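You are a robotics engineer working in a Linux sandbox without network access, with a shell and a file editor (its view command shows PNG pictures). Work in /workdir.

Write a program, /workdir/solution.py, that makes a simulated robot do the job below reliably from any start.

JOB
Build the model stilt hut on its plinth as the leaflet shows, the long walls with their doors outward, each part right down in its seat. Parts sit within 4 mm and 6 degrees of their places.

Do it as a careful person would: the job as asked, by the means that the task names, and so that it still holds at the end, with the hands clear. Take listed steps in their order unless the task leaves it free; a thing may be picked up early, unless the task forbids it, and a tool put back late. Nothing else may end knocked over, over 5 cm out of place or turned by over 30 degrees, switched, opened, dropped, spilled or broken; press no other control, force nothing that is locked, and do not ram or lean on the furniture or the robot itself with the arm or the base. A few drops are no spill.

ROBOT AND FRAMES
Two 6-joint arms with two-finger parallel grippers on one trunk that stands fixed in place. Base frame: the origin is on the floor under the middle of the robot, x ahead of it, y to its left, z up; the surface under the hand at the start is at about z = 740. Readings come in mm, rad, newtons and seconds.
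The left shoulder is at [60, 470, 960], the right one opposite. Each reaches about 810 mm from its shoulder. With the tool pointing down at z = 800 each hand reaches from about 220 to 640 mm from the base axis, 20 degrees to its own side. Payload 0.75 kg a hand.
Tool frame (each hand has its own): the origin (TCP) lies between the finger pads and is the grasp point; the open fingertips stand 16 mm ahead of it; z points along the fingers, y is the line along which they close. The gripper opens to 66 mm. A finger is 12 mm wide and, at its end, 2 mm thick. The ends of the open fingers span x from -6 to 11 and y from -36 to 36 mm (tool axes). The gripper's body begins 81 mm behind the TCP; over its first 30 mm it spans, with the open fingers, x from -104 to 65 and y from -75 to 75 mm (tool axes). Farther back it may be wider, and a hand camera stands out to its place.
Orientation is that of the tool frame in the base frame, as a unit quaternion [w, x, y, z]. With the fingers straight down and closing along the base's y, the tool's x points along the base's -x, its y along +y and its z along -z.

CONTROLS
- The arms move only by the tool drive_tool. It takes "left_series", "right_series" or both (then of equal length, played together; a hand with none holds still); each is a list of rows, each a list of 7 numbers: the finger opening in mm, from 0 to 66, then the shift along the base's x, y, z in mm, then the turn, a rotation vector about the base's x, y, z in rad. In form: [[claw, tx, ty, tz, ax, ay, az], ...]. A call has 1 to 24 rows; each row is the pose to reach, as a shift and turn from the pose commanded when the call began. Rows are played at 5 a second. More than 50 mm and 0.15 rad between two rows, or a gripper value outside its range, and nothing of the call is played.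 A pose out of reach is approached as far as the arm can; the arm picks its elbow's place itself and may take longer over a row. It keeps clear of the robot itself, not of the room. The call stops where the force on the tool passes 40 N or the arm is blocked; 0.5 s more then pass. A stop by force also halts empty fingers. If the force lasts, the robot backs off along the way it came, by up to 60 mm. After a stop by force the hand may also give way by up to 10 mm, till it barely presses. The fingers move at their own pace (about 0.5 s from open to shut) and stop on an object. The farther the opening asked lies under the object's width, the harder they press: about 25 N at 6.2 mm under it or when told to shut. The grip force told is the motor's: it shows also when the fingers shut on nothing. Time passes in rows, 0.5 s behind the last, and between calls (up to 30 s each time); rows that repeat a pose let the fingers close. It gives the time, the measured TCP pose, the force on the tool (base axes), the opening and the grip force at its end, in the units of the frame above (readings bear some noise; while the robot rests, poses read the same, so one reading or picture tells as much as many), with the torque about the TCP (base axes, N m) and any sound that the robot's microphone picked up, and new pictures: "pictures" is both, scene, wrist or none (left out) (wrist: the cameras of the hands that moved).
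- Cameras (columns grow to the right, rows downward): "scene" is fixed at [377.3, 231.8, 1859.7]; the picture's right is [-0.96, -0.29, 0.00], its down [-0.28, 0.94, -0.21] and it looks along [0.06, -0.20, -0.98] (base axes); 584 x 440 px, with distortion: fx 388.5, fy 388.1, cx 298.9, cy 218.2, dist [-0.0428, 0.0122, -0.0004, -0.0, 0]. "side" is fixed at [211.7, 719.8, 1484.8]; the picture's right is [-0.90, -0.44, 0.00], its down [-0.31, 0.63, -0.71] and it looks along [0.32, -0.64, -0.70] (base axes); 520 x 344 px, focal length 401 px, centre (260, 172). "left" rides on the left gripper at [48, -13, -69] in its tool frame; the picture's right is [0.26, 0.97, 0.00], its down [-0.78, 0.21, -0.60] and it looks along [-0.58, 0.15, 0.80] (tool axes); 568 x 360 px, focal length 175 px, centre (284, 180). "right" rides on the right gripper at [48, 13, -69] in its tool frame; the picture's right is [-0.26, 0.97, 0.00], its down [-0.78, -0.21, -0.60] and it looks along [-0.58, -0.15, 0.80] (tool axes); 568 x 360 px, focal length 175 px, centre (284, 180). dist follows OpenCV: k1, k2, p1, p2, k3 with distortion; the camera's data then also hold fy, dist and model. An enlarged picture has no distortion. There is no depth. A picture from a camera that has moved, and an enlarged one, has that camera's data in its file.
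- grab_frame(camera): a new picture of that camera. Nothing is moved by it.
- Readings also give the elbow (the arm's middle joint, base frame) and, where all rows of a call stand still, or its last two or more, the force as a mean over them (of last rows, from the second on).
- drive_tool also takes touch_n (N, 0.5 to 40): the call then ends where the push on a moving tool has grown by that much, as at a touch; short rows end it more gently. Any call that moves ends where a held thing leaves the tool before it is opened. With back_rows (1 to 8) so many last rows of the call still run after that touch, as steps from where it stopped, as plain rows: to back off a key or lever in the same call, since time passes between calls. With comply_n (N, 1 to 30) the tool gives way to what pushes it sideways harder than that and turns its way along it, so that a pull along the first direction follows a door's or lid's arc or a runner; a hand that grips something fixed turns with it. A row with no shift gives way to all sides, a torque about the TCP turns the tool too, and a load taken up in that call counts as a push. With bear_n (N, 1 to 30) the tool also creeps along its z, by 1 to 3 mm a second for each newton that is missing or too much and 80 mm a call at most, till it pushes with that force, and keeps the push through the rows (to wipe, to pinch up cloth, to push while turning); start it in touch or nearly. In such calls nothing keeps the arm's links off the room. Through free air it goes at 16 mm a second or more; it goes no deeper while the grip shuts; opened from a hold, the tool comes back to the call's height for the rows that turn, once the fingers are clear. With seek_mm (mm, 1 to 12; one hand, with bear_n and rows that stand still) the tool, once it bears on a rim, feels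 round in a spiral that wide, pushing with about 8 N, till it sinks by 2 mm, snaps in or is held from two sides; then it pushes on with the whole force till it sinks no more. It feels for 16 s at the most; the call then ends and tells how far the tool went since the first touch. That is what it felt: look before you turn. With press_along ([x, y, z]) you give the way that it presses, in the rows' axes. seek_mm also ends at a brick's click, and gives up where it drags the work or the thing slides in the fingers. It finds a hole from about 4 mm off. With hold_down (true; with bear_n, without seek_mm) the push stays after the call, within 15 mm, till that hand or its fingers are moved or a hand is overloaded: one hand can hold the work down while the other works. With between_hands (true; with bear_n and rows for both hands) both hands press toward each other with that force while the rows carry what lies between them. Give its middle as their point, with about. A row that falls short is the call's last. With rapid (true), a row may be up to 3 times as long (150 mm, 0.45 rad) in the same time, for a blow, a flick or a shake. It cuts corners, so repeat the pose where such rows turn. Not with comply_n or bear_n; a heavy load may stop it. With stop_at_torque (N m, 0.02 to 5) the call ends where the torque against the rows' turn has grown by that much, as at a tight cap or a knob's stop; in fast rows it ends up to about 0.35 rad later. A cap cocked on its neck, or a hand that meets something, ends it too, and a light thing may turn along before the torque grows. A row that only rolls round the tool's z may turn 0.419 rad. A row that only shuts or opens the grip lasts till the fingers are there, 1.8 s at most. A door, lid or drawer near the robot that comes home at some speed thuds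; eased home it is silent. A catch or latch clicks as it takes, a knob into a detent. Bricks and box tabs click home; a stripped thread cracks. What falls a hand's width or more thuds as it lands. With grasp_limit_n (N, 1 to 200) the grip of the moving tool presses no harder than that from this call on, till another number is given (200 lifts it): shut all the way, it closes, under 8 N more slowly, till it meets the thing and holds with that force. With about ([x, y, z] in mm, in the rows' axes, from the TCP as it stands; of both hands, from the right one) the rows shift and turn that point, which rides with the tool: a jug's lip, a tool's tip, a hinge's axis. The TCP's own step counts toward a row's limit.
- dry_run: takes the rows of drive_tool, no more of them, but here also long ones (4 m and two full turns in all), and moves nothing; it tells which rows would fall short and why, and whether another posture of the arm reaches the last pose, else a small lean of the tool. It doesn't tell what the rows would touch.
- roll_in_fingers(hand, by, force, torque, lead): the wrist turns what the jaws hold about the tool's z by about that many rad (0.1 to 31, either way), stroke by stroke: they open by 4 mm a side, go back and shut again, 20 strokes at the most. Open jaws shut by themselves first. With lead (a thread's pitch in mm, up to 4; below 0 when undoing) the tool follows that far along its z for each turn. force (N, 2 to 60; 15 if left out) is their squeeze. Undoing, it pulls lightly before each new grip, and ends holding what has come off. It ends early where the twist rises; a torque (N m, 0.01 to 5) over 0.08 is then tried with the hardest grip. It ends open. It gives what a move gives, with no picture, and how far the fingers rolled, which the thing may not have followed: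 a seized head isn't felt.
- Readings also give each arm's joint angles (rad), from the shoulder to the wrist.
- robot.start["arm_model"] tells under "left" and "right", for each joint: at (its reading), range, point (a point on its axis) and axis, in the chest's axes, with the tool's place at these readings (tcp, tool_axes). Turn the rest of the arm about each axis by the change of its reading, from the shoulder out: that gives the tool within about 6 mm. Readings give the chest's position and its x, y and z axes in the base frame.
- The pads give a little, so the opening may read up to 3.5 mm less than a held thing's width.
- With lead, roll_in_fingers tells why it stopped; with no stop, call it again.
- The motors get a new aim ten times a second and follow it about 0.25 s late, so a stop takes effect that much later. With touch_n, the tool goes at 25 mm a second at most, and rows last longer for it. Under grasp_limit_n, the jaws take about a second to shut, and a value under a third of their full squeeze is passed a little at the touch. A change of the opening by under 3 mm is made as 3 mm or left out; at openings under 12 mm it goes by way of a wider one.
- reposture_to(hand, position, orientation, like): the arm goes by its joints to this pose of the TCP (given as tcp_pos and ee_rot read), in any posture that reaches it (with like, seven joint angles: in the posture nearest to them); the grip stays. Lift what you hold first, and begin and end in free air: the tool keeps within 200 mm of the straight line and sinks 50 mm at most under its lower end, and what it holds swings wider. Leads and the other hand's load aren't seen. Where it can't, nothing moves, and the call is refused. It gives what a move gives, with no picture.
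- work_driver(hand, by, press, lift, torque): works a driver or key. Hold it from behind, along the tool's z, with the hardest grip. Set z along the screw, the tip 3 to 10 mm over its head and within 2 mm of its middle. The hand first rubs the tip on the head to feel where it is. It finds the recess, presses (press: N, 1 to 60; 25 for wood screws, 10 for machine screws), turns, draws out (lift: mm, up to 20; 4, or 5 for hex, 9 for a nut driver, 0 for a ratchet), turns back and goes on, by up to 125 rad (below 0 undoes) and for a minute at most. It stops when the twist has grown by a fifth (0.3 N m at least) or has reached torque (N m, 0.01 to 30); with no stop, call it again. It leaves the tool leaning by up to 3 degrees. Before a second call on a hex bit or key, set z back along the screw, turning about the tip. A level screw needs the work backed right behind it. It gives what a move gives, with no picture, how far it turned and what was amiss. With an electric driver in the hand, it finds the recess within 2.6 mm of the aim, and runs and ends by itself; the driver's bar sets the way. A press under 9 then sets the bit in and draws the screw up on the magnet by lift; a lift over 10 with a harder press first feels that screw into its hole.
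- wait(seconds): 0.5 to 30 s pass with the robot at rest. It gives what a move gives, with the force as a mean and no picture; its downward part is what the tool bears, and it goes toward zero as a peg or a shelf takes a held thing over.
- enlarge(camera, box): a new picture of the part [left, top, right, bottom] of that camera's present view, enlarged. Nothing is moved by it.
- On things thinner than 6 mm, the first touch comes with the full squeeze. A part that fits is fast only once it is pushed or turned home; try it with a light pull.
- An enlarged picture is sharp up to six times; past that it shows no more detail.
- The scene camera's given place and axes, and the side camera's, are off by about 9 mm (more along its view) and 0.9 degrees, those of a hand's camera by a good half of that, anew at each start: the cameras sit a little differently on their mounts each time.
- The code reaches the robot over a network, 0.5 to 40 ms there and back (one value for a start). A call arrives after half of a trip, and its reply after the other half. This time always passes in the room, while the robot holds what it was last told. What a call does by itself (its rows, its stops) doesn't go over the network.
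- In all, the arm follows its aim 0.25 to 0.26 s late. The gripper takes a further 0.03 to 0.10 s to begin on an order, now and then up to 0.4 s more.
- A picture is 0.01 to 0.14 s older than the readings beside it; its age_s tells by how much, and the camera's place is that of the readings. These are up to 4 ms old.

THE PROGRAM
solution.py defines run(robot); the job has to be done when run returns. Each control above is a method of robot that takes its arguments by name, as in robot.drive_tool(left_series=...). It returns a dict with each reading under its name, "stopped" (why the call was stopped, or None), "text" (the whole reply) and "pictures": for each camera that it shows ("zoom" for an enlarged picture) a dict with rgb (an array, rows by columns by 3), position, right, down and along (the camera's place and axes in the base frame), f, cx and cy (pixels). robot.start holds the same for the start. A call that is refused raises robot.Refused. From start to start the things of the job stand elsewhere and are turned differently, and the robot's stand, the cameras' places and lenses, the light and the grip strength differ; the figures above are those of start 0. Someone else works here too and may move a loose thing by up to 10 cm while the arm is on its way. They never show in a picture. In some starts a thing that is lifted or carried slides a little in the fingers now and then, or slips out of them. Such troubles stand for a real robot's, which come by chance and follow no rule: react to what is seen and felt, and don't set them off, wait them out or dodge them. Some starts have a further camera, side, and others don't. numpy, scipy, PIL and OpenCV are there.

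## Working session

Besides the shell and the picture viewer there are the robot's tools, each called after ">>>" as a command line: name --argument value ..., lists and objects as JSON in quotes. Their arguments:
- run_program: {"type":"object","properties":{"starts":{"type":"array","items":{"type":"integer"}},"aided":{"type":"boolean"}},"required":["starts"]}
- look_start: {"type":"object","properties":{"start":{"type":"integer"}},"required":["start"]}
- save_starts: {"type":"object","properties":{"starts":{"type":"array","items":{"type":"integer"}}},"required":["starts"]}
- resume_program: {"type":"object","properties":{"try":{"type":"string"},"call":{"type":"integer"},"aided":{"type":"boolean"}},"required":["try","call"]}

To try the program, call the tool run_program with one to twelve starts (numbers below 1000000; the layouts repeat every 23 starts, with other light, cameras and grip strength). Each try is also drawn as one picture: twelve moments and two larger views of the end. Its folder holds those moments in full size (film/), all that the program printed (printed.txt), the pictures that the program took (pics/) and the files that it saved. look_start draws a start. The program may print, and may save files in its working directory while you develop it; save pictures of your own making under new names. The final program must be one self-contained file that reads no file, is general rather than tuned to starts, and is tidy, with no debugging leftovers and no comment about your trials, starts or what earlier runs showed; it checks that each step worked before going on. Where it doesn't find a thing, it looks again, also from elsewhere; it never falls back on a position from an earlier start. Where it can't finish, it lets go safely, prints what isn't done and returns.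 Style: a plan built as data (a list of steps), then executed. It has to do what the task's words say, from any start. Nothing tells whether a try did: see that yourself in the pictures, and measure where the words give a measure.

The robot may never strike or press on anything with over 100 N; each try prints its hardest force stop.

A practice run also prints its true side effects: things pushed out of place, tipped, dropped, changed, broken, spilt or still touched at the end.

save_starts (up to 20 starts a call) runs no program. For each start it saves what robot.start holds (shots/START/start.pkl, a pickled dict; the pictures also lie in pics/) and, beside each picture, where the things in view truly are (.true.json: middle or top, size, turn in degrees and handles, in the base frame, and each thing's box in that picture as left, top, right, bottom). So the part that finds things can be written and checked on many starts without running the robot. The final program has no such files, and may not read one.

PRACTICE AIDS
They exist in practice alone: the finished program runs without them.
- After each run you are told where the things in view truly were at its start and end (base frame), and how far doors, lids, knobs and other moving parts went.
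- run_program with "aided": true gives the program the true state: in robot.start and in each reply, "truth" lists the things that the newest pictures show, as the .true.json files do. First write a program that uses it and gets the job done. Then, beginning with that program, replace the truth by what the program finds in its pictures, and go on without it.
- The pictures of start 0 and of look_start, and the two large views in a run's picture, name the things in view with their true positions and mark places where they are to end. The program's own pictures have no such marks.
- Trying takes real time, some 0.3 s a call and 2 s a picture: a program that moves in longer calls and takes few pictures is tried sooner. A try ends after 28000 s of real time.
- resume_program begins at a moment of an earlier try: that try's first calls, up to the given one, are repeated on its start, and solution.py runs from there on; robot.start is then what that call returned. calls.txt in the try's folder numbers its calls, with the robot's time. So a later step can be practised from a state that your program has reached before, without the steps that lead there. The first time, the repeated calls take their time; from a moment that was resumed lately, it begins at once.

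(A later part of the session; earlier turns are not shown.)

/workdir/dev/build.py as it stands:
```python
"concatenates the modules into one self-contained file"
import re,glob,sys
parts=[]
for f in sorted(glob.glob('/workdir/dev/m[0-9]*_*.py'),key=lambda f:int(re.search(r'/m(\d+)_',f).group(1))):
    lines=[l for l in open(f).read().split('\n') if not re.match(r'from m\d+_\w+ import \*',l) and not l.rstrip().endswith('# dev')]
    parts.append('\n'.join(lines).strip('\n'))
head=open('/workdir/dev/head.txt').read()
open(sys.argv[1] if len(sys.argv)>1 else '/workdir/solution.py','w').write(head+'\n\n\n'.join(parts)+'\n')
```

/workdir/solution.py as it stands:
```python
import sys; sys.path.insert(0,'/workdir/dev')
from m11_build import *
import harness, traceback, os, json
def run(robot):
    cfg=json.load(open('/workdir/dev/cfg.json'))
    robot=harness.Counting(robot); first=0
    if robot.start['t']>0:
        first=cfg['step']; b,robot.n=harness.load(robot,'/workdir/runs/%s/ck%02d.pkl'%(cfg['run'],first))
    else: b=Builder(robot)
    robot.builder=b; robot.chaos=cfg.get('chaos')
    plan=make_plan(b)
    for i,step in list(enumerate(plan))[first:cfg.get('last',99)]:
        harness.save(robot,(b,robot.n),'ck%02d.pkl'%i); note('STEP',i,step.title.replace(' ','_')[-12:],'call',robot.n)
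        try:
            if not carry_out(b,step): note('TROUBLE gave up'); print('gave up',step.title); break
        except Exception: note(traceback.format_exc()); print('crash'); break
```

```bash
cd /workdir && cat dev/m6_arm.py dev/m8_plan.py; python3 dev/build.py && wc solution.py && python3 -m pyflakes solution.py 2>&1 | head
```

```text
from m5_find import *
# ---------------------------------------------------------------- one arm

UPPER_ARM, FOREARM, HAND_LENGTH = np.array([59.4, 0, 300]), 300.1, 199.9
LOWEST = np.array([-3.05, -1.815, 0.46, -3.05, -1.83, -3.05])
HIGHEST = np.array([3.05, 1.22, 3.1, 3.05, 2.2, 3.05])
WIDEST = 66.0
STIFFNESS = 1000 * np.array([43.0, 265, 227, 10, 37, 10.4])


def finger_shape(side):
    mirrored = lambda outline, z: [(x, side * y, z) for x, y in outline]
    tip = mirrored(rectangle(-2.6, 7.3, 0.2, 1.75), 16)
    root = [(-16.1, 3.8), (15.9, 2.0), (15.5, 19.2), (-13.3, 19.2)]
    behind = [mirrored(rectangle(-18, 18, 0, 22), -22), mirrored(rectangle(-26, 26, 0, 42), -81)]
    return Shape([Solid([tip, mirrored(root, -24)], "black", round_=True), Solid(behind, "black", drawn=False)])


class Kinematics:
    """Joint angles to tool poses and back, in the frame of the shoulder."""

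    def __init__(self, side):
        self.sign = -side

    def links(self, q):
        s = self.sign
        upper = rot_z(s * q[0]) @ rot_y(q[1])
        fore = upper @ rot_y(q[2])
        wrist = fore @ rot_z(s * q[3])
        tool = wrist @ rot_y(q[4]) @ rot_z(s * q[5])
        elbow = upper @ UPPER_ARM
        centre = elbow + FOREARM * fore[:, 2]
        axes = np.array([s * UP, upper[:, 1], upper[:, 1], s * fore[:, 2], wrist[:, 1], s * tool[:, 2]])
        return pose(centre + HAND_LENGTH * tool[:, 2], tool), axes, np.array([0 * UP, 0 * UP, elbow, centre, centre, centre])

    def forward(self, q):
        return self.links(q)[0]

    def jacobian(self, q):
        tool, axes, pivots = self.links(q)
        return np.vstack([np.cross(axes, tool[:3, 3] - pivots).T, axes.T])

    def loads(self, q):
        """The moment of the arm's weight about each joint, as the hand's weight times so many millimetres."""
        tool, axes, pivots = self.links(q)
        levers = 0.6 * (pivots[3] - pivots) + (pivots[3] + tool[:3, 3]) / 2 - pivots
        levers[:2] += 0.5 * pivots[2]
        return axes[:, 1] * levers[:, 0] - axes[:, 0] * levers[:, 1]

    def backward(self, tools):
        """Joint angles for tool poses (... x 4 x 4); out of reach, the elbow's lies under its range."""
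        centre = tools[..., :3, 3] - HAND_LENGTH * tools[..., :3, 2]
        upper, crook = norm(UPPER_ARM), math.atan2(UPPER_ARM[0], UPPER_ARM[2])
        cosine = (np.square(centre).sum(-1) - upper ** 2 - FOREARM ** 2) / (2 * upper * FOREARM)
        bend = np.arccos(np.clip(cosine, -1, 1))
        swing = np.arctan2(centre[..., 1], centre[..., 0])
        lift = (np.arctan2(np.hypot(centre[..., 0], centre[..., 1]), centre[..., 2])
                - np.arctan2(FOREARM * np.sin(bend), upper + FOREARM * np.cos(bend)) - crook)
        c, s, pitch = np.cos(swing), np.sin(swing), lift + bend + crook
        fore = np.stack([np.stack([c * np.cos(pitch), s * np.cos(pitch), -np.sin(pitch)], -1), np.stack([-s, c, 0 * c], -1),
                         np.stack([c * np.sin(pitch), s * np.sin(pitch), np.cos(pitch)], -1)], -2)
        w = fore @ tools[..., :3, :3]
        return np.stack([self.sign * swing, lift, bend + crook, self.sign * np.arctan2(w[..., 1, 2], w[..., 0, 2]),
                         np.arccos(np.clip(w[..., 2, 2], -1, 1)), self.sign * np.arctan2(w[..., 2, 1], -w[..., 2, 0])], -1)


class Calibration:
    """The true joint zeros, shoulder pose and camera mount, fitted to where the hand camera saw itself."""

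    SPREAD = np.r_[[0.008] * 3, [0.03] * 3, 14, 14, 1.5, 0.005, 0.005, 0.009, [5.0] * 3, [0.007] * 3]

    def __init__(self, kinematics, shoulder, mount):
        self.kinematics, self.given_shoulder, self.given_mount = kinematics, shoulder, mount
        self.sightings, self.covariance = [], np.diag(self.SPREAD ** 2)
        self.adopt(np.zeros(18))

    def adopt(self, errors):
        self.errors, self.zero = errors, errors[:6]
        self.shoulder, self.mount = self.given_shoulder @ nudge(errors[6:12]), self.given_mount @ nudge(errors[12:])

    def tool(self, q):
        return self.shoulder @ self.kinematics.forward(q + self.zero)

    def joints(self, tools):
        return self.kinematics.backward(inverse(self.shoulder) @ tools) - self.zero

    def camera(self, q):
        """The camera's pose and how its twist depends on the errors; for q None, its pose on the tool."""
        if q is None:
            return self.mount, np.eye(18)[12:]
        tool, axes, pivots = self.kinematics.links(q + self.zero)
        camera = tool @ self.mount
        turning = lambda axes, pivots: np.c_[np.cross(axes, camera[:3, 3] - pivots) @ camera[:3, :3], axes @ camera[:3, :3]]
        slope = np.vstack([turning(axes, pivots), np.c_[camera[:3, :3], np.zeros((3, 3))], turning(np.eye(3), 0), np.eye(6)])
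        return self.shoulder @ camera, slope.T

    def doubt(self, q):
        slope = self.camera(q)[1]
        return slope @ self.covariance @ slope.T

    def learn(self, q, seen, covariance):
        self.sightings = self.sightings[:8] + self.sightings[8:][-40:] + [(q, seen, np.linalg.inv(covariance))]
        for rounds in range(3):
            information = np.diag(self.SPREAD ** -2.0)
            pull = -information @ self.errors
            for q, seen, weight in self.sightings:
                camera, slope = self.camera(q)
                miss = twist_between(camera, seen)
                weight = weight / (1 + miss @ weight @ miss / 20 * (rounds > 0))
                information, pull = information + slope.T @ weight @ slope, pull + slope.T @ weight @ miss
            self.covariance = np.linalg.inv(information)
            self.adopt(self.errors + self.covariance @ pull)


class Slack:
    """How far each joint's command has to lead it, either way, before it moves.

    Sag and friction grow with a joint's load; the rest is learnt on the way, as six middles and six half widths."""

    SAG, FRICTION = np.array([0, -23.5, -20, -70, -50, 0]) / 1e6, np.array([0, 13.5, 11, 0, 0, 0]) / 1e6
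    JERK = np.array([0.0018, 0.0013, 0.0018, 0.0016, 0.0014, 0.0018])

    def __init__(self, kinematics):
        self.kinematics = kinematics
        self.state = np.r_[np.zeros(6), 0.0025, 0.002, 0.001, 0.002, 0.0025, 0.002]
        self.covariance = np.diag([0.006 ** 2] * 6 + [0.0015 ** 2] * 6)

    def band(self, q):
        loads = self.kinematics.loads(q)
        return self.state[:6] + self.SAG * loads, np.maximum(self.state[6:] + self.FRICTION * abs(loads), 0.001)

    def leads(self, q, ways, present):
        """The leads that move joints these ways; the others keep their present ones, short of moving."""
        middle, half = self.band(q)
        return np.where(ways, middle + ways * half, np.clip(present, middle - 0.85 * half, middle + 0.85 * half))

    def loosen(self, q, change):
        """Grows the doubt with a change of the commands, as the pose that the motors aim at wanders."""
        jacobian = self.kinematics.jacobian(q)
        aim, turn = np.linalg.inv(jacobian), norm(change[:5])
        wander = np.repeat([min(0.045 * norm(jacobian[:3] @ change), 2.0), 1e-4 * min(norm(jacobian[3:] @ change), 0.3)], 3)
        self.covariance[:6, :6] += aim * wander @ aim.T
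        self.covariance += np.diag([0.0008 ** 2 + (0.002 * turn) ** 2] * 6 + [0.00002 ** 2 + (0.0002 * turn) ** 2] * 6)

    def learn(self, q, ways, lag, moved):
        """Takes in by how much the joints lagged behind their commands at the end of a move."""
        went = abs(moved) > 0.002
        ways = np.where(went, np.sign(moved), ways)
        for j in sorted(np.flatnonzero(ways), key=lambda j: not went[j]):
            row, miss = np.eye(12)[j] + ways[j] * np.eye(12)[6 + j], (lag - self.leads(q, ways, lag))[j]
            if went[j] or miss * ways[j] > 0:
                gain = self.covariance @ row / (row @ self.covariance @ row + self.JERK[j] ** 2)
                self.state += gain * miss
                self.covariance -= went[j] * np.outer(gain, row @ self.covariance)


class Arm:
    def __init__(self, robot, name):
        self.robot, self.name, self.side = robot, name, 1 if name == "left" else -1
        self.kinematics = Kinematics(self.side)
        self.slack, self.shoulder = Slack(self.kinematics), pose((60, 470 * self.side, 960))
        self.command, self.opening, self.astray = self.read_pose(robot.start), WIDEST, True
        mount = inverse(self.command) @ camera_pose(robot.start["pictures"][name])
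        self.truth = Calibration(self.kinematics, self.shoulder, mount)
        self.hand, self.bias = Frame(np.eye(4)), np.eye(4)
        self.camera = Frame(mount, self.hand)
        self.fingers = [Body("finger", finger_shape(s), np.eye(4), self.hand) for s in BOTH]
        self.read(robot.start)

    def read_pose(self, reply):
        w, x, y, z = reply[self.name + "_ee_rot"]
        return pose(reply[self.name + "_tcp_pos"], Rotation.from_quat([x, y, z, w]).as_matrix())

    def read(self, reply):
        """Takes the joint angles from a reply, refined by the finer reading of the tool's place."""
        q = np.delete(reply[self.name + "_joint angles"], 2)
        miss = gap_between(self.shoulder @ self.kinematics.forward(q), self.read_pose(reply))
        weight = 1 / np.array([0.1] * 3 + [0.0013] * 3)
        slope = self.kinematics.jacobian(q) * weight[:, None]
        self.q = q + np.linalg.solve(slope.T @ slope + np.eye(6) / 0.0007 ** 2, slope.T @ (miss * weight))
        self.width, self.reply = reply[self.name + "_grip_width"], reply
        self.update()

    def update(self):
        self.hand.local, self.camera.local = self.truth.tool(self.q) @ self.bias, self.truth.mount
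        for side, finger in zip(BOTH, self.fingers):
            finger.local = pose((0, side * self.width / 2, 0))

    def joints(self, tools):
        return self.truth.joints(tools @ inverse(self.bias))

    @property
    def commanded(self):
        return self.kinematics.backward(inverse(self.shoulder) @ self.command)

    def send(self, commands, **options):
        """Plays joint commands as rows, with more rows between those that lie too far apart."""
        tools, last = [], self.commanded
        self.slack.loosen(commands[-1], commands[-1] - last)
        for q in commands:
            gap = gap_between(self.kinematics.forward(last), self.kinematics.forward(q))
            count = math.ceil(max(norm(gap[:3]) / 44, norm(gap[3:]) / 0.13, 0.1))
            tools += [self.shoulder @ self.kinematics.forward(step) for step in np.linspace(last, q, count + 1)[1:]]
            last = q
        while tools:
            batch, tools = tools[:24], tools[24:]
            rows = [[float(self.opening), *map(float, gap_between(self.command, tool))] for tool in batch]
            reply = self.robot.drive_tool(**{self.name + "_series": rows}, **options)
            self.read(reply)
            self.command = batch[-1]
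            if reply["stopped"]:
                self.command, self.astray = self.shoulder @ self.kinematics.forward(self.q + self.slack.band(self.q)[0]), True
                return reply["stopped"]
        return None

    def follow(self, path, learn=True, hold=0):
        """Moves through joint angles, each joint's command leading it by its slack."""
        start, at, turned_at, ways, present, commands = self.q, self.q, self.q, np.zeros(6), self.commanded - self.q, []
        for q in path:
            moving = abs(q - at) > 0.0007
            turned_at = np.where(moving & (ways * (q - at) < 0), at, turned_at)
            ways, at = np.where(moving, np.sign(q - at), ways), np.where(moving, q, at)
            commands.append(q + self.slack.leads(q, ways, present))
        stopped = self.send(commands + [commands[-1]] * hold)
        if learn and not stopped:
            moved = np.where(turned_at == start, self.q - start, (at - turned_at) * (abs(at - turned_at) > 0.015))
            self.slack.learn(self.q, ways, commands[-1] - self.q, moved)
        return stopped

    def creep(self, goal, point, care, learn=True):
        """One short step toward a pose, by only those joints whose jerk costs less than it gains; care weighs the misses."""
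        now, slope = self.hand.world, self.kinematics.jacobian(self.q + self.truth.zero)
        slope[:3] += np.cross(slope[3:].T, now[:3, :3] @ point).T
        miss = np.r_[apply(goal, point) - apply(now, point), gap_between(now, goal)[3:]] * care
        slope, present, options = slope * care[:, None], self.commanded - self.q, []
        for used in itertools.product((0, 1), repeat=6):
            step = np.linalg.lstsq(slope * used, miss, rcond=None)[0] * used
            crossing = self.slack.leads(self.q, np.sign(step), present) - present
            jerks = used * (np.square(self.slack.JERK) + np.square(0.08 * crossing))
            options.append((np.square(miss - slope @ step).sum() + np.square(slope).sum(0) @ jerks, step))
        step = min(options, key=lambda option: option[0])[1]
        return self.follow([self.q + step], learn) if step.any() else None

    def repost(self, q):
        """Goes to a posture by the robot's own means, after which the commanded pose is known exactly."""
        tool, self.astray = self.shoulder @ self.kinematics.forward(q), False
        x, y, z, w = Rotation.from_matrix(tool[:3, :3]).as_quat()
        self.read(self.robot.reposture_to(hand=self.name, position=tool[:3, 3].tolist(), orientation=[w, x, y, z],
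                                          like=np.insert(q, 2, 0).tolist()))
        self.command = tool
from m7_site import *
# ---------------------------------------------------------------- room for the hand

FINGER_RINGS = [(16, -2.6, 7.3, 0.2, 1.75), (-24, -16.1, 16.5, 0.2, 19.5), (-52, -27, 27, 0.2, 29), (-78, -25, 25, 0.2, 39)]
REACH = 597.0
SPARE_ANGLE = np.array([0.07, 0.04, 0.07, 0.07, 0.07, 0.07])


def skin(x0, x1, y0, y1, z0, z1, pitch):
    """Points all over a box."""
    lines = [np.linspace(a, b, math.ceil(abs(b - a) / pitch) + 1) for a, b in ((x0, x1), (y0, y1), (z0, z1))]
    points = np.stack(np.meshgrid(*lines), -1).reshape(-1, 3)
    on_face = ((points == (x0, y0, z0)) | (points == (x1, y1, z1)))[:, :2 + (z0 != z1)]
    return points[on_face.any(1)]


def finger_points():
    rings, heights = np.array(FINGER_RINGS[::-1]), (16, 13, 9, 5, 0, -5, -11, -17, -24, -31, -38, -45, -52, -60, -69, -78)
    one = np.vstack([skin(*(np.interp(z, rings[:, 0], column) for column in rings.T[1:]), z, z, 6 - z / 12) for z in heights])
    return np.vstack([one, one * (1, -1, 1)])


def palm_points(side):
    boxes = [(-32, 28, -79, 79, -108, -78), (28, 64, -13 * side - 13, -13 * side + 13, -97, -70),
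             (-112, -58, -27, 27, -139, -99), (-58, 22, -34, 34, -139, -108), (-34, 34, -38, 38, -235, -139)]
    return np.vstack([skin(*b, 16 if b[5] > -139 else 25) for b in boxes])


FINGER_POINTS, PALM_POINTS = finger_points(), {side: palm_points(side) for side in BOTH}


def placed_fingers(tools, openings):
    apart = np.sign(FINGER_POINTS[:, 1:2]) * (np.reshape(openings, (-1, 1)) / 2 * tools[:, :3, 1])[:, None]
    return placed(tools, FINGER_POINTS) + apart


def forearms(arm, tools):
    """Points along the forearm for each tool pose."""
    wrist, lift = tools[:, :3, 3] - HAND_LENGTH * tools[:, :3, 2], arm.truth.joints(tools)[:, 1:2]
    outward, (a, _, b) = unit((wrist - arm.shoulder[:3, 3]) * (1, 1, 0)), UPPER_ARM
    elbow = arm.shoulder[:3, 3] + outward * (a * np.cos(lift) + b * np.sin(lift)) + UP * (b * np.cos(lift) - a * np.sin(lift))
    return np.linspace(wrist, elbow, 10, axis=1)


def hand_lift(relief, arm, tools, openings, margin):
    """By how much a hand has to rise from each pose to keep a margin from everything."""
    return np.max([relief.lift(placed_fingers(tools, openings), margin, 1.0), relief.lift(forearms(arm, tools), 44, 45),
                   relief.lift(placed(tools, PALM_POINTS[arm.side]), 8 if margin < 4 else 12, 2 + margin)], axis=0)


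def strain(arm, tools, caution=1.0):
    """The cost of tool poses to an arm: infinite out of reach, high near the ends of the joints' ranges."""
    q = arm.truth.joints(tools) + arm.truth.zero
    room = np.minimum(q - LOWEST, HIGHEST - q)
    room[..., 4] = np.minimum(room[..., 4], q[..., 4] - 0.15)
    wrist = tools[..., :2, 3] - HAND_LENGTH * tools[..., :2, 2] - arm.shoulder[:2, 3]
    cost = 1.5 * np.exp(-np.maximum(room, 0) / 0.17).sum(-1) + 0.5 * (np.arccos(np.clip(-tools[..., 2, 2], -1, 1)) / (45 * DEG)) ** 2
    return np.where((room > caution * SPARE_ANGLE).all(-1) & (np.linalg.norm(wrist, axis=-1) > 170), cost, np.inf)


def raised(tools, heights):
    tools = tools.copy()
    tools[..., 2, 3] += heights
    return tools


def lifted(arm, tool, height):
    """A tool pose raised, and drawn toward the shoulder as far as it takes to keep it in reach."""
    tool = raised(tool, height)
    wrist = tool[:3, 3] - HAND_LENGTH * tool[:3, 2] - arm.truth.shoulder[:3, 3]
    excess = norm(wrist[:2]) - math.sqrt(REACH ** 2 - wrist[2] ** 2)
    return shifted(tool, -max(excess, 0) * unit(wrist * (1, 1, 0)))


def rate_tools(arm, relief, tools, openings, rise, spare=0.0, caution=1.0):
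    """Costs of tool poses that the hand has to leave straight upward, and how far above each it may have to stay."""
    keys = np.round(np.c_[tools.reshape(-1, 16), openings] + 0.00123, 2)
    first, back = np.unique(keys, axis=0, return_index=True, return_inverse=True)[1:]
    tools, openings, back = tools[first], np.minimum(openings[first], WIDEST), back.ravel()
    cost, lift = np.maximum(strain(arm, tools, caution), strain(arm, raised(tools, rise), caution)), np.zeros(len(tools))
    rows = np.flatnonzero(np.isfinite(cost))
    extra = np.full(len(tools), np.inf)
    for margin, penalty in ((0, 4.0), (1, 2.5), (2, 1.2), (4, 0.4), (7, 0.0))[2 * (caution == 1):]:
        needed = np.maximum(hand_lift(relief, arm, tools[rows], openings[rows], margin), 0)
        rows, needed = rows[needed <= spare], needed[needed <= spare]
        price = penalty + 0.5 * (needed > 0) + 1.5 * needed / max(spare, 1)
        better = price < extra[rows]
        extra[rows[better]], lift[rows[better]] = price[better], needed[better]
    return (cost + extra)[back], lift[back]


# ---------------------------------------------------------------- grasps

TILTS = np.array([0, 12, 23, 32, 40, 46, 51, 57]) * DEG
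PAD = np.array([(2.35 + x - 0.06 * (16 - z), 0, z) for z in np.arange(-5, 16, 2.0) for x in np.arange(-11, 12, 2.0)
                if abs(x) < 5 + 0.28 * (16 - z)])
TIP, PAD_MIDDLE, DRAWN_BACK = np.array([2.35, 0, 16]), np.array([1.5, 0, 7]), pose((0, 0, -45))


def grip(axis, x, y, z, yaw=0.0, at=(0, 0)):
    """A box of a part whose two faces across this axis take the finger pads."""
    low, high = np.array([(-r, r) if np.isscalar(r) else r for r in (x, y, z)], float).T
    return upright(*at, 0, yaw) @ pose((low + high) / 2), (high - low) / 2, axis


GRIPS = dict(
    plinth=[grip(1, 4.5, 4, (PLINTH_TOP, PLINTH_TOP + 7), i * 30 * DEG, at) for i in range(6) for at in BOAT_PEGS + STAIR_PEGS],
    stilt=[grip(1, 5.6, 6.95, (22, 66), i * 15 * DEG) for i in range(12)],
    flag=[grip(1, 5.6, 6.9, (22, 60), i * 15 * DEG) for i in range(12)],
    beam=[grip(0, 8.95, 45, (0, BEAM_TOP))] + [grip(2, 8.95, y, (0, BEAM_TOP)) for y in (22, (34, 56.6), (-56.6, -34))],
    deck=[grip(1, 60, 28.15, (0, DECK_TOP))],
    wall=[grip(1, 29, 7.05, (0, WALL_TOP))] + [grip(2, x, 7.05, (0, WALL_TOP)) for x in (22, (34, 53.9), (-53.9, -34))]
    + [grip(1, x, (-7.05, 10.55), (0, 46)) for x in ((42, 53.9), (-53.9, -42))],
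    end=[grip(axis, 6.95, 20.65, (0, 49)) for axis in range(3)],
    railing=[grip(0, 5.85, 45, (24.1, 31.8)), grip(2, 5.85, 45, (0, 31.8)), grip(0, 8, 45, (0, 7.6))],
    roof=[grip(1, 27.6, 6.8, (33.9, 44.4)), grip(0, 27.85, 14, (0, 29)), grip(2, 27.6, 6.8, (0, 44.4))],
    boat=[grip(1, 20, 13, (0, 14.1)), grip(0, 13.8, 7.8, (14.1, 23.2)), grip(2, 13.8, 7.8, (0, 23.2))],
    stairs=[grip(0, 15, (-13, 30.2), (0, 29.6)), grip(0, 15, (4.5, 30.2), (20, 49.3))]
    + [grip(1, 15, (-30.2 + 8.66 * i, 30.2), (9.87 * i + 2.5, 9.87 * (i + 1))) for i in range(2, 7)])


def poses_of(positions, rotations):
    poses = np.tile(np.eye(4), (len(positions), 1, 1))
    poses[:, :3, :3], poses[:, :3, 3] = rotations, positions
    return poses


def on_faces(kind, rest, centre, half, axis):
    """Tool poses with the pads on two faces of a resting part, with their widths and costs."""
    level = unit(np.cross(centre[:3, axis], UP))
    down = np.cross(centre[:3, axis], level)
    length, height = abs(np.array([level, down]) @ centre[:3, :3]) @ half
    bites = sorted({min(bite, 2 * height - 1.2) for bite in (9, 15, 24, 38)})
    steps = (-3, 0, 3) if length < 4 else np.linspace(-1, 1, 2 * int(length // 11) + 1) * (length - 7) * (length >= 11)
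    for tilt, way in itertools.product(np.union1d(-TILTS, TILTS), BOTH):
        closing = way * centre[:3, axis]
        ahead = math.sin(tilt) * level + math.cos(tilt) * down
        rotation = np.array([np.cross(closing, ahead), closing, ahead]).T
        lowest = rotation @ TIP @ down + 5 * abs(rotation[:, 0] @ down)
        tools = poses_of([centre[:3, 3] + (step - rotation @ (2, 0, 8) @ level) * level + (bite - height - lowest) * down
                          for step in steps for bite in bites], rotation)
        pads = placed(tools, PAD)
        on = (abs(placed(inverse(centre), pads)) <= half + 1e-6).all(-1)
        area = 4.0 * on.sum(1)
        touch = (pads * on[..., None]).sum(1) / (on.sum(1)[:, None] + 1e-9)
        lever = np.linalg.norm(touch - apply(rest, SHAPES[kind].centre), axis=1)
        cost = 70 / (area + 1) + (lever / 36) ** 2
        yield tools[area > 30], np.full(len(tools), 2 * half[axis])[area > 30], cost[area > 30]


def clear_of_itself(kind, place, tools, openings):
    """Whether the hand can come down on a part at a place and leave it upward, for tool poses in the part's frame."""
    part, tools = Body(kind, SHAPES[kind], place), place @ tools
    relief = Relief([part], np.rint(part.middle[:2] - 120), (240, 240))
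    return (relief.lift(placed_fingers(tools, openings), 0, 0.5) < 0) & (relief.lift(placed(tools, PALM_POINTS[1]), 8, 4) < 0)


def under_pennant(place, tools, openings):
    """Whether the fingers pass under the pennant of a flagpole at a place, and are free to rise once they are drawn back."""
    pennant = SHAPES["flag"].solids[-1]
    apart = (placed_fingers(tools, openings) @ pennant.normals.T - pennant.offsets).max(-1).min(-1)
    return (apart > 6) & clear_of_itself("flag", place, tools @ DRAWN_BACK, openings)


class Grasps:
    """Ways to hold a part: tool poses in its frame, widths, costs and the tool poses in which the fingers close."""

    def __init__(self, kind, tools, widths, costs, entries=None):
        self.kind, self.tools, self.widths, self.costs = kind, tools, widths, costs
        self.entries = tools if entries is None else entries

    @classmethod
    def of(cls, kind, rests, slant=0.2):
        """The grasps from above on a part in any of these resting poses, on faces that slant no more than so much."""
        found = [(inverse(rest) @ tools, widths, costs) for rest in rests for centre, half, axis in GRIPS[kind]
                 if abs((rest @ centre)[2, axis]) < slant for tools, widths, costs in on_faces(kind, rest, rest @ centre, half, axis)]
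        return cls(kind, *(np.concatenate(column) for column in zip((np.zeros((0, 4, 4)), [], []), *found)))

    def __len__(self):
        return len(self.tools)

    def some(self, rows):
        return Grasps(self.kind, self.tools[rows], self.widths[rows], self.costs[rows], self.entries[rows])

    def priced(self, extra):
        return Grasps(self.kind, self.tools, self.widths, self.costs + extra, self.entries).some(np.isfinite(extra))

    def joined(self, others):
        columns = zip(*((g.tools, g.widths, g.costs, g.entries) for g in [self, *others]))
        return Grasps(self.kind, *map(np.concatenate, columns))

    def varied(self):
        """The cheapest grasp of each orientation."""
        order = np.argsort(self.costs)
        firsts = np.unique(np.round(self.tools[order, :3, :3] + 0.00123, 2), axis=0, return_index=True)[1]
        return self.some(order[np.sort(firsts)[:60]])

    def suited(self, rest, slant=0.2, back_out=False):
        """Those that can take the part or put it down in this resting pose, leaving it upward or, if they may, backward."""
        heights = (rest @ self.tools)[:, 2]
        level = self.some((abs(heights[:, 1]) < slant) & (heights[:, 2] < -math.cos(62 * DEG)))
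        clear = clear_of_itself(self.kind, rest, level.tools, level.widths + 2.4 + 24 * abs((rest @ level.tools)[:, 2, 1]))
        return level.some(clear | (back_out and under_pennant(rest, level.tools, level.widths + 17)))

    def askew(self, place, lean, twist):
        """The narrow ones, begun with the hand leaning across the part or twisted; the closing fingers draw it into line."""
        narrow = self.some(self.widths < (20 if twist else 30))
        tools = place @ narrow.tools
        turned = np.array([rot_z(twist) @ rot(lean * unit(np.cross(r[:, 1], UP))) @ r for r in tools[:, :3, :3]]).reshape(-1, 3, 3)
        entries = inverse(place) @ poses_of(tools[:, :3, 3] + (tools[:, :3, :3] - turned) @ PAD_MIDDLE, turned)
        askew = Grasps(self.kind, narrow.tools, narrow.widths, narrow.costs + 1 + 5 * abs(lean) + 5 * abs(twist), entries)
        return askew.some(clear_of_itself(self.kind, place, entries, narrow.widths + 9 + 18 * abs(twist)))


POINTINGS = np.array([rot_z(heading * DEG) @ rot_y(math.pi - tilt * DEG) @ rot_z(roll * DEG) for tilt in (0, 15, 28, 40)
                      for heading in range(0, 360, 20 if tilt else 360) for roll in range(0, 360, 30)])


def pointing_at(point):
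    """Tool poses of many orientations with the shut fingertips at a point."""
    return poses_of(point - POINTINGS @ TIP, POINTINGS)
  2879  18583 154131 solution.py
python3.13: No module named pyflakes
```

>>> run_program --starts '[115,127]'

```text
start 115: the program ran to its end; ended at 1207 s after 1173 calls; force stops 0; side effects: none; picture: runs/052_start115/film.png
truly, at the start (base frame, mm): hut plinth middle [528.0, 5.0, 755.0], turned -97.0 degrees; dark stilt middle [375.0, 269.0, 782.0], turned -91.0 degrees; dark stilt middle [375.0, 223.0, 782.0], turned -91.0 degrees; dark stilt middle [374.0, 177.0, 782.0], turned -91.0 degrees; dark stilt middle [373.0, 131.0, 782.0], turned -91.0 degrees; dark beam middle [488.0, 177.0, 754.0], turned -97.0 degrees; deck board middle [517.0, 262.0, 747.0], turned -4.0 degrees; long wall middle [375.0, -175.0, 768.0], turned 78.0 degrees; white end wall middle [498.0, -164.0, 764.0], turned -135.0 degrees; roof half middle [602.0, -194.0, 762.0], turned -87.0 degrees; white railing middle [689.0, -417.0, 756.0], turned 160.0 degrees; dark beam middle [360.0, -13.0, 754.0], turned 170.0 degrees; deck board middle [592.0, 412.0, 747.0], turned 15.0 degrees; long wall middle [428.0, -211.0, 768.0], turned -101.0 degrees; white end wall middle [607.0, -291.0, 764.0], turned 130.0 degrees; roof half middle [708.0, -296.0, 762.0], turned 72.0 degrees
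truly, at the end (base frame, mm): hut plinth middle [500.0, 36.0, 755.0], turned -99.0 degrees; dark stilt middle [576.0, 72.0, 784.0], turned -10.0 degrees; dark stilt middle [564.0, -11.0, 784.0], turned -23.0 degrees; dark stilt middle [493.0, 84.0, 784.0], turned 6.0 degrees; dark stilt middle [481.0, 1.0, 784.0], turned -176.0 degrees; dark beam middle [522.0, -5.0, 826.0], turned -99.0 degrees; deck board middle [557.0, 32.0, 833.0], turned -99.0 degrees; long wall middle [555.0, 33.0, 862.0], turned 81.0 degrees; white end wall middle [535.0, 78.0, 858.0], turned -98.0 degrees; roof half middle [533.0, 65.0, 906.0], turned -99.0 degrees; white railing middle [516.0, -42.0, 850.0], turned 82.0 degrees; dark beam middle [535.0, 78.0, 826.0], turned -99.0 degrees; deck board middle [500.0, 41.0, 833.0], turned -99.0 degrees; long wall middle [502.0, 41.0, 862.0], turned -99.0 degrees; white end wall middle [522.0, -5.0, 858.0], turned -98.0 degrees; roof half middle [524.0, 9.0, 906.0], turned -99.0 degrees
The hut is built.

start 127: the program ran to its end; ended at 1212 s after 1197 calls; force stops 0; side effects: none; picture: runs/052_start127/film.png
truly, at the start (base frame, mm): hut plinth middle [540.0, -84.0, 755.0], turned 1.0 degrees; dark stilt middle [368.0, 144.0, 782.0], turned -87.0 degrees; dark stilt middle [371.0, 98.0, 782.0], turned -87.0 degrees; dark stilt middle [373.0, 52.0, 782.0], turned -87.0 degrees; dark stilt middle [376.0, 6.0, 782.0], turned -87.0 degrees; dark beam middle [580.0, 89.0, 754.0], turned -85.0 degrees; deck board middle [627.0, 348.0, 747.0], turned 51.0 degrees; long wall middle [340.0, -229.0, 768.0], turned 105.0 degrees; white end wall middle [472.0, -254.0, 764.0], turned 24.0 degrees; roof half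 middle [590.0, -245.0, 762.0], turned -90.0 degrees; white railing middle [446.0, -429.0, 756.0], turned 78.0 degrees; dark beam middle [486.0, 232.0, 754.0], turned 142.0 degrees; deck board middle [383.0, 404.0, 747.0], turned -144.0 degrees; long wall middle [393.0, -228.0, 768.0], turned -84.0 degrees; white end wall middle [552.0, -345.0, 764.0], turned -161.0 degrees; roof half middle [574.0, -454.0, 762.0], turned -7.0 degrees
truly, at the end (base frame, mm): hut plinth middle [522.0, -51.0, 755.0], turned -5.0 degrees; dark stilt middle [566.0, 15.0, 784.0], turned -20.0 degrees; dark stilt middle [482.0, 23.0, 784.0], turned -18.0 degrees; dark stilt middle [474.0, -61.0, 784.0], turned -84.0 degrees; dark stilt middle [558.0, -69.0, 784.0], turned -63.0 degrees; dark beam middle [478.0, -19.0, 826.0], turned 174.0 degrees; deck board middle [518.0, -51.0, 833.0], turned -5.0 degrees; long wall middle [523.0, 4.0, 862.0], turned 175.0 degrees; white end wall middle [562.0, -26.0, 858.0], turned -6.0 degrees; roof half middle [493.0, -19.0, 906.0], turned 174.0 degrees; white railing middle [442.0, -15.0, 850.0], turned -5.0 degrees; dark beam middle [562.0, -26.0, 826.0], turned -5.0 degrees; deck board middle [523.0, 6.0, 833.0], turned -5.0 degrees; long wall middle [518.0, -49.0, 862.0], turned -5.0 degrees; white end wall middle [479.0, -18.0, 858.0], turned -5.0 degrees; roof half middle [549.0, -25.0, 906.0], turned -6.0 degrees
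The hut is built.
```

View /workdir/runs/052_start115/film.png

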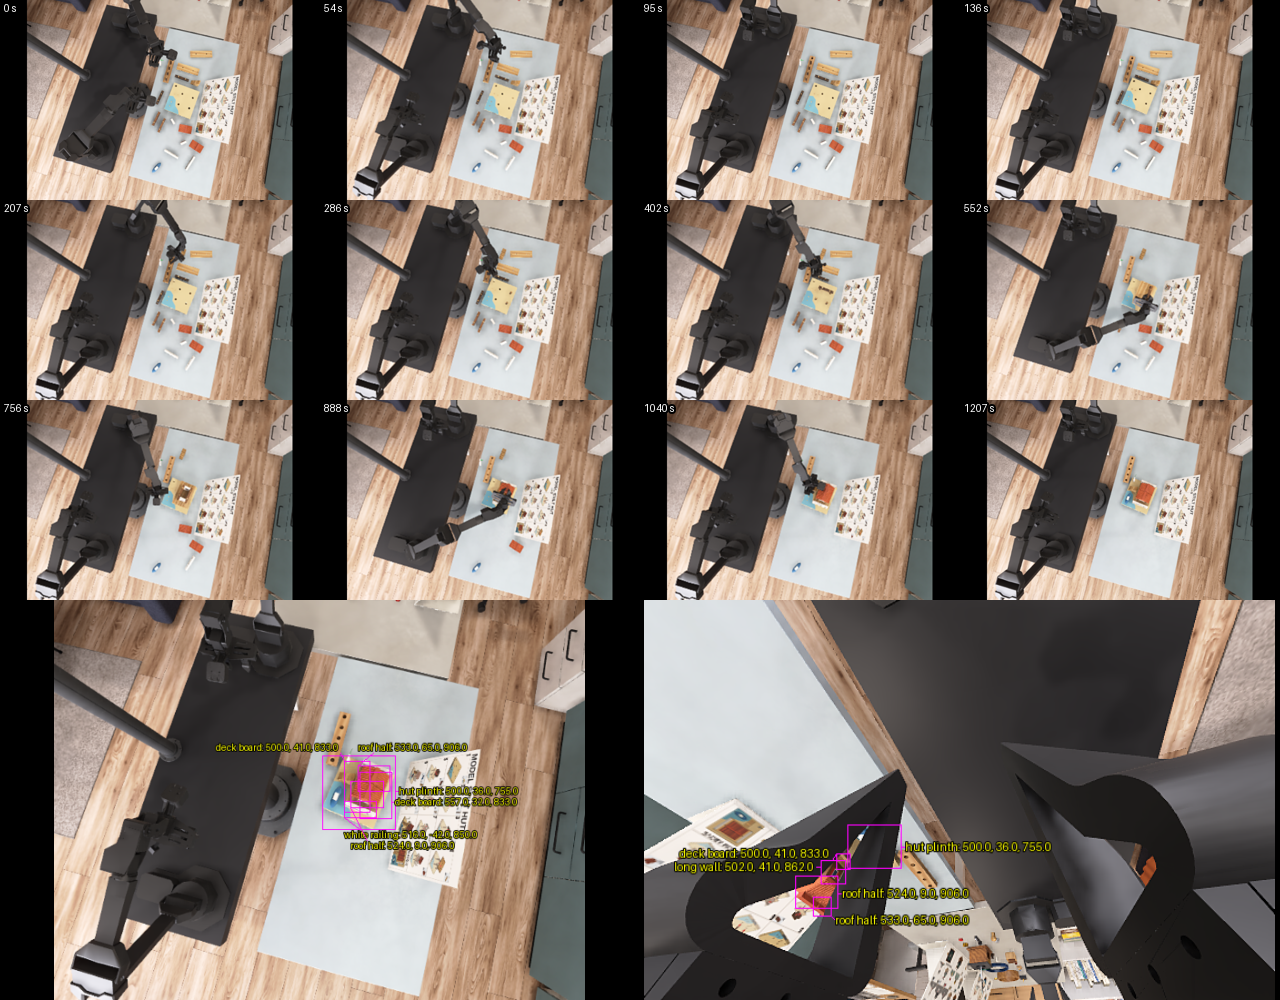

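```bash
cd /workdir && cp solution.py bak/solution_r052.py && cat dev/harness.py && cat dev/t54.py dev/zm.py dev/br2.sh && bash dev/br2.sh 051_start108 12 16 | cut -c1-220 | head -80
```

```text
"dev runner with checkpoints"
import pickle, glob, os, traceback, time, json
import m3_kit, tracing
class P(pickle.Pickler):
    def persistent_id(s,o):
        if o is s.robot: return 'robot'
        for k,v in m3_kit.SHAPES.items():
            if o is v: return 'shape:'+k
class U(pickle.Unpickler):
    def persistent_load(s,i): return s.robot if i=='robot' else m3_kit.SHAPES[i[6:]]
def save(robot,obj,name):
    with open(name,'wb') as f: p=P(f); p.robot=robot; p.dump(obj)
def load(robot,name):
    with open(name,'rb') as f: u=U(f); u.robot=robot; return u.load()
class Counting:
    "wraps the robot, counts calls"
    def __init__(s,robot,n=0): s._r=robot; s.n=n; s.start=robot.start; s.Refused=robot.Refused; s.truth=robot.start.get('truth')
    def __getattr__(s,k):
        f=getattr(s._r,k)
        def g(**a):
            if time.time()-tracing.T0>5400: raise RuntimeError('dev time cap')
            s.n+=1; r=spoil(s,k,f,a) or f(**a); record(s,k,a,r); s.truth=r.get('truth',s.truth)
            if r.get('stopped') or 'sound' in r.get('text','') or 'heard' in r.get('text',''): tracing.note('! call',s.n,k,repr(r.get('stopped')),'|',' / '.join(l for l in r['text'].split('\n') if not l.startswith(('left_','right_','chest','t:')))[:300])
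            return r
        return g

def record(s,k,a,r):
    keep={n:(v.tolist() if hasattr(v,'tolist') else v) for n,v in r.items() if n.startswith(('left_','right_')) or n in('t','stopped')}
    b=getattr(s,'builder',None) if 'builder' in s.__dict__ else None
    st={h.name:dict(command=h.command.tolist(),slack=h.slack.state.tolist(),held=h.held and h.held.name) for h in b.hands} if b else None
    with open('calls.jsonl','a') as f: f.write(json.dumps([s.n,k,a,keep,st])+'\n')

def spoil(s,k,f,a):
    "practice only: lets go of a carried part in mid-travel, as a slip does"
    c=s.__dict__.get('chaos')
    if not c or k!='drive_tool': return None
    key=next(x for x in a if x.endswith('_series')); h=next(h for h in s.builder.hands if key.startswith(h.name)); rows=a[key]
    if not h.held or sys._getframe(5).f_code.co_name!='travel' or len(rows)<9 or np.linalg.norm(rows[-1][1:3])<70: return None
    rnd=np.random.default_rng(int(h.reply['t']*10)+s.n+c.get('seed',0))
    if rnd.random()>c.get(h.held.name,c['p']): return None
    i=int(rnd.integers(3,min(13,len(rows)-4))); rows=[list(r) for r in rows[:i+4]]
    for r in rows[i:]: r[0]=min(66,h.width+14)
    f(**{key:rows}); s.n+=1
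    r=f(**{key:[[0,0,0,0,0,0,0]]*3}); r['stopped']='CHAOS '+h.held.name
    return r
import sys, numpy as np
import m2_solid; m2_solid.Body.tumbled=False; m2_solid.Body.vote=0.0
"tumbled search on a recorded panorama: t54.py run step kind firstcall [hand]"
import sys; sys.path.insert(0,'/workdir/dev')
from t43 import *
from t51 import pic
import glob,os
Body.tumbled=False; Body.vote=0.0
def panorama(run,call):
    fs=sorted(glob.glob('runs/%s/pics/*.png'%run),key=lambda f:int(os.path.basename(f).split('_')[0]))
    k=next(i for i,f in enumerate(fs) if int(os.path.basename(f).split('_')[0])==call); whole=pic(fs[k]); tiles=[]
    for f in fs[k+1:]:
        p=pic(f)
        if not f.endswith('zoom.png') or p['position']!=whole['position']: break
        tiles.append(p)
    return stitch(whole,tiles)
if __name__=='__main__':
    run,step,kind,call=sys.argv[1],int(sys.argv[2]),sys.argv[3],int(sys.argv[4])
    b=ck(run,step); s=b.site
    for t in s.named(kind):
        if t.parent is not s.plinth: s.forget(t)
    tints=Tints(Shot(panorama(run,call),s.scene),1.1*(s.scene.world[2,3]-TABLE_Z))
    tints.cover(s.things,s.table); t0=time.time()
    print(tints.patches(SHAPES[kind]))
    P=tumbled_poses(tints,kind,Relief([t for t in s.things if t.name!='leaflet']),16); print('t',time.time()-t0)
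    B=[Body(kind,SHAPES[kind],p,tumbled=True) for p in P]
    R=sorted(((s.rate(tints,x),i,x) for i,x in enumerate(B)),key=lambda z:-z[0]); print('t',time.time()-t0); ims=[]
    for r,i,x in R[:8]:
        print(round(r,2),i,x.middle.round(),x.world[2,:3].round(2),round(x.corners[:,2].min()))
        im=tracing.draw(Fit([(tints.shot,[x])],{},s.things+[s.table]).settle((3,)).outlines[0],3); c=(tints.shot.project(R[0][2].middle)*3).astype(int)
        ims.append(np.pad(im,((170,170),(170,170),(0,0)))[c[1]:c[1]+340,c[0]:c[0]+340])
    cv2.imwrite('v/a.jpg',np.vstack([np.hstack(ims[:4]),np.hstack(ims[4:8])])[...,::-1])
"zm.py out cols scale run ids... : montage of the zoom halves of fit overlays"
import sys,glob,cv2,numpy as np
out,cols,k,run=sys.argv[1],int(sys.argv[2]),float(sys.argv[3]),sys.argv[4]; ims=[]
for a in sys.argv[5:]:
    if not a.rstrip('wb').isdigit(): run=a; continue
    im=cv2.imread(glob.glob('runs/%s*/fits/%03d_*'%(run,int(a.rstrip('wb'))))[0]); h,w=im.shape[:2]
    if w>1000 and 'look' in glob.glob('runs/%s*/fits/%03d_*'%(run,int(a.rstrip('wb'))))[0]: im=im[:360,:568] if a.endswith('w') else im[:,568:]
    im=cv2.resize(im,None,fx=k,fy=k,interpolation=cv2.INTER_CUBIC if k>1 else cv2.INTER_AREA); cv2.putText(im,a,(4,16),0,.55,(255,0,255),2); ims.append(im)
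H=max(i.shape[0] for i in ims); W=max(i.shape[1] for i in ims); ims=[np.pad(i,((0,H-i.shape[0]),(0,W-i.shape[1]),(0,0))) for i in ims]
ims+=[0*ims[0]]*(-len(ims)%cols); cv2.imwrite('v/'+out,np.vstack([np.hstack(ims[i:i+cols]) for i in range(0,len(ims),cols)]),[cv2.IMWRITE_JPEG_QUALITY,90])
#!/bin/bash
bash dev/brief.sh runs/$1 $2 $3 | sed -E "s/\| (left|right) joints[^|]*//g; s/drive_tool//g; s/ cost [0-9.]*//g; s/ tilt [0-9.]*//g; s/ t [0-9.]+//g; s/\|TROUBLE the [a-z]+ has slipped out of the fingers//g; s/\| rests [^|]*//g; s/(seated [0-9.]+) \[[^]]*\]/\1/g; s/([0-9]{2,3})\.[0-9]+/\1/g; s/ +/ /g"

12 c719 |== back deck board left |! call 741 'CHAOS deck' |== back deck board left |! call 778 'CHAOS deck' |== examine deck [565 253 769] |== back deck board left |! call 818 'CHAOS deck' |== back deck board left |! cal
13 c999 |== RELAY stairs left |! call 1020 'CHAOS stairs' | gone deck [565 255 769] 0.13 |== RELAY stairs left FROM 90 TO 89 |TROUBLE the fingers don't hold the stairs |== examine flag [306 447 740.] |== RELAY stairs lef
14 c1248 |== back long wall right | seated 0.67 | seated 0.0 | seated 0.0 | seated 0.0 |TROUBLE the back long wall isn't right in its seat |== examine wall [446 -22 833] | refuted |== examine wall [824 -313 810] | refute
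15 c1410 |== front long wall right |! call 1431 'CHAOS wall' |== front long wall right | seated 0.89
16 c1496 |== left end wall right |! call 1515 'CHAOS end' | gone end [430 -141 740] -0.33 |== left end wall right FROM 90 TO 0 | seated 0.96
```

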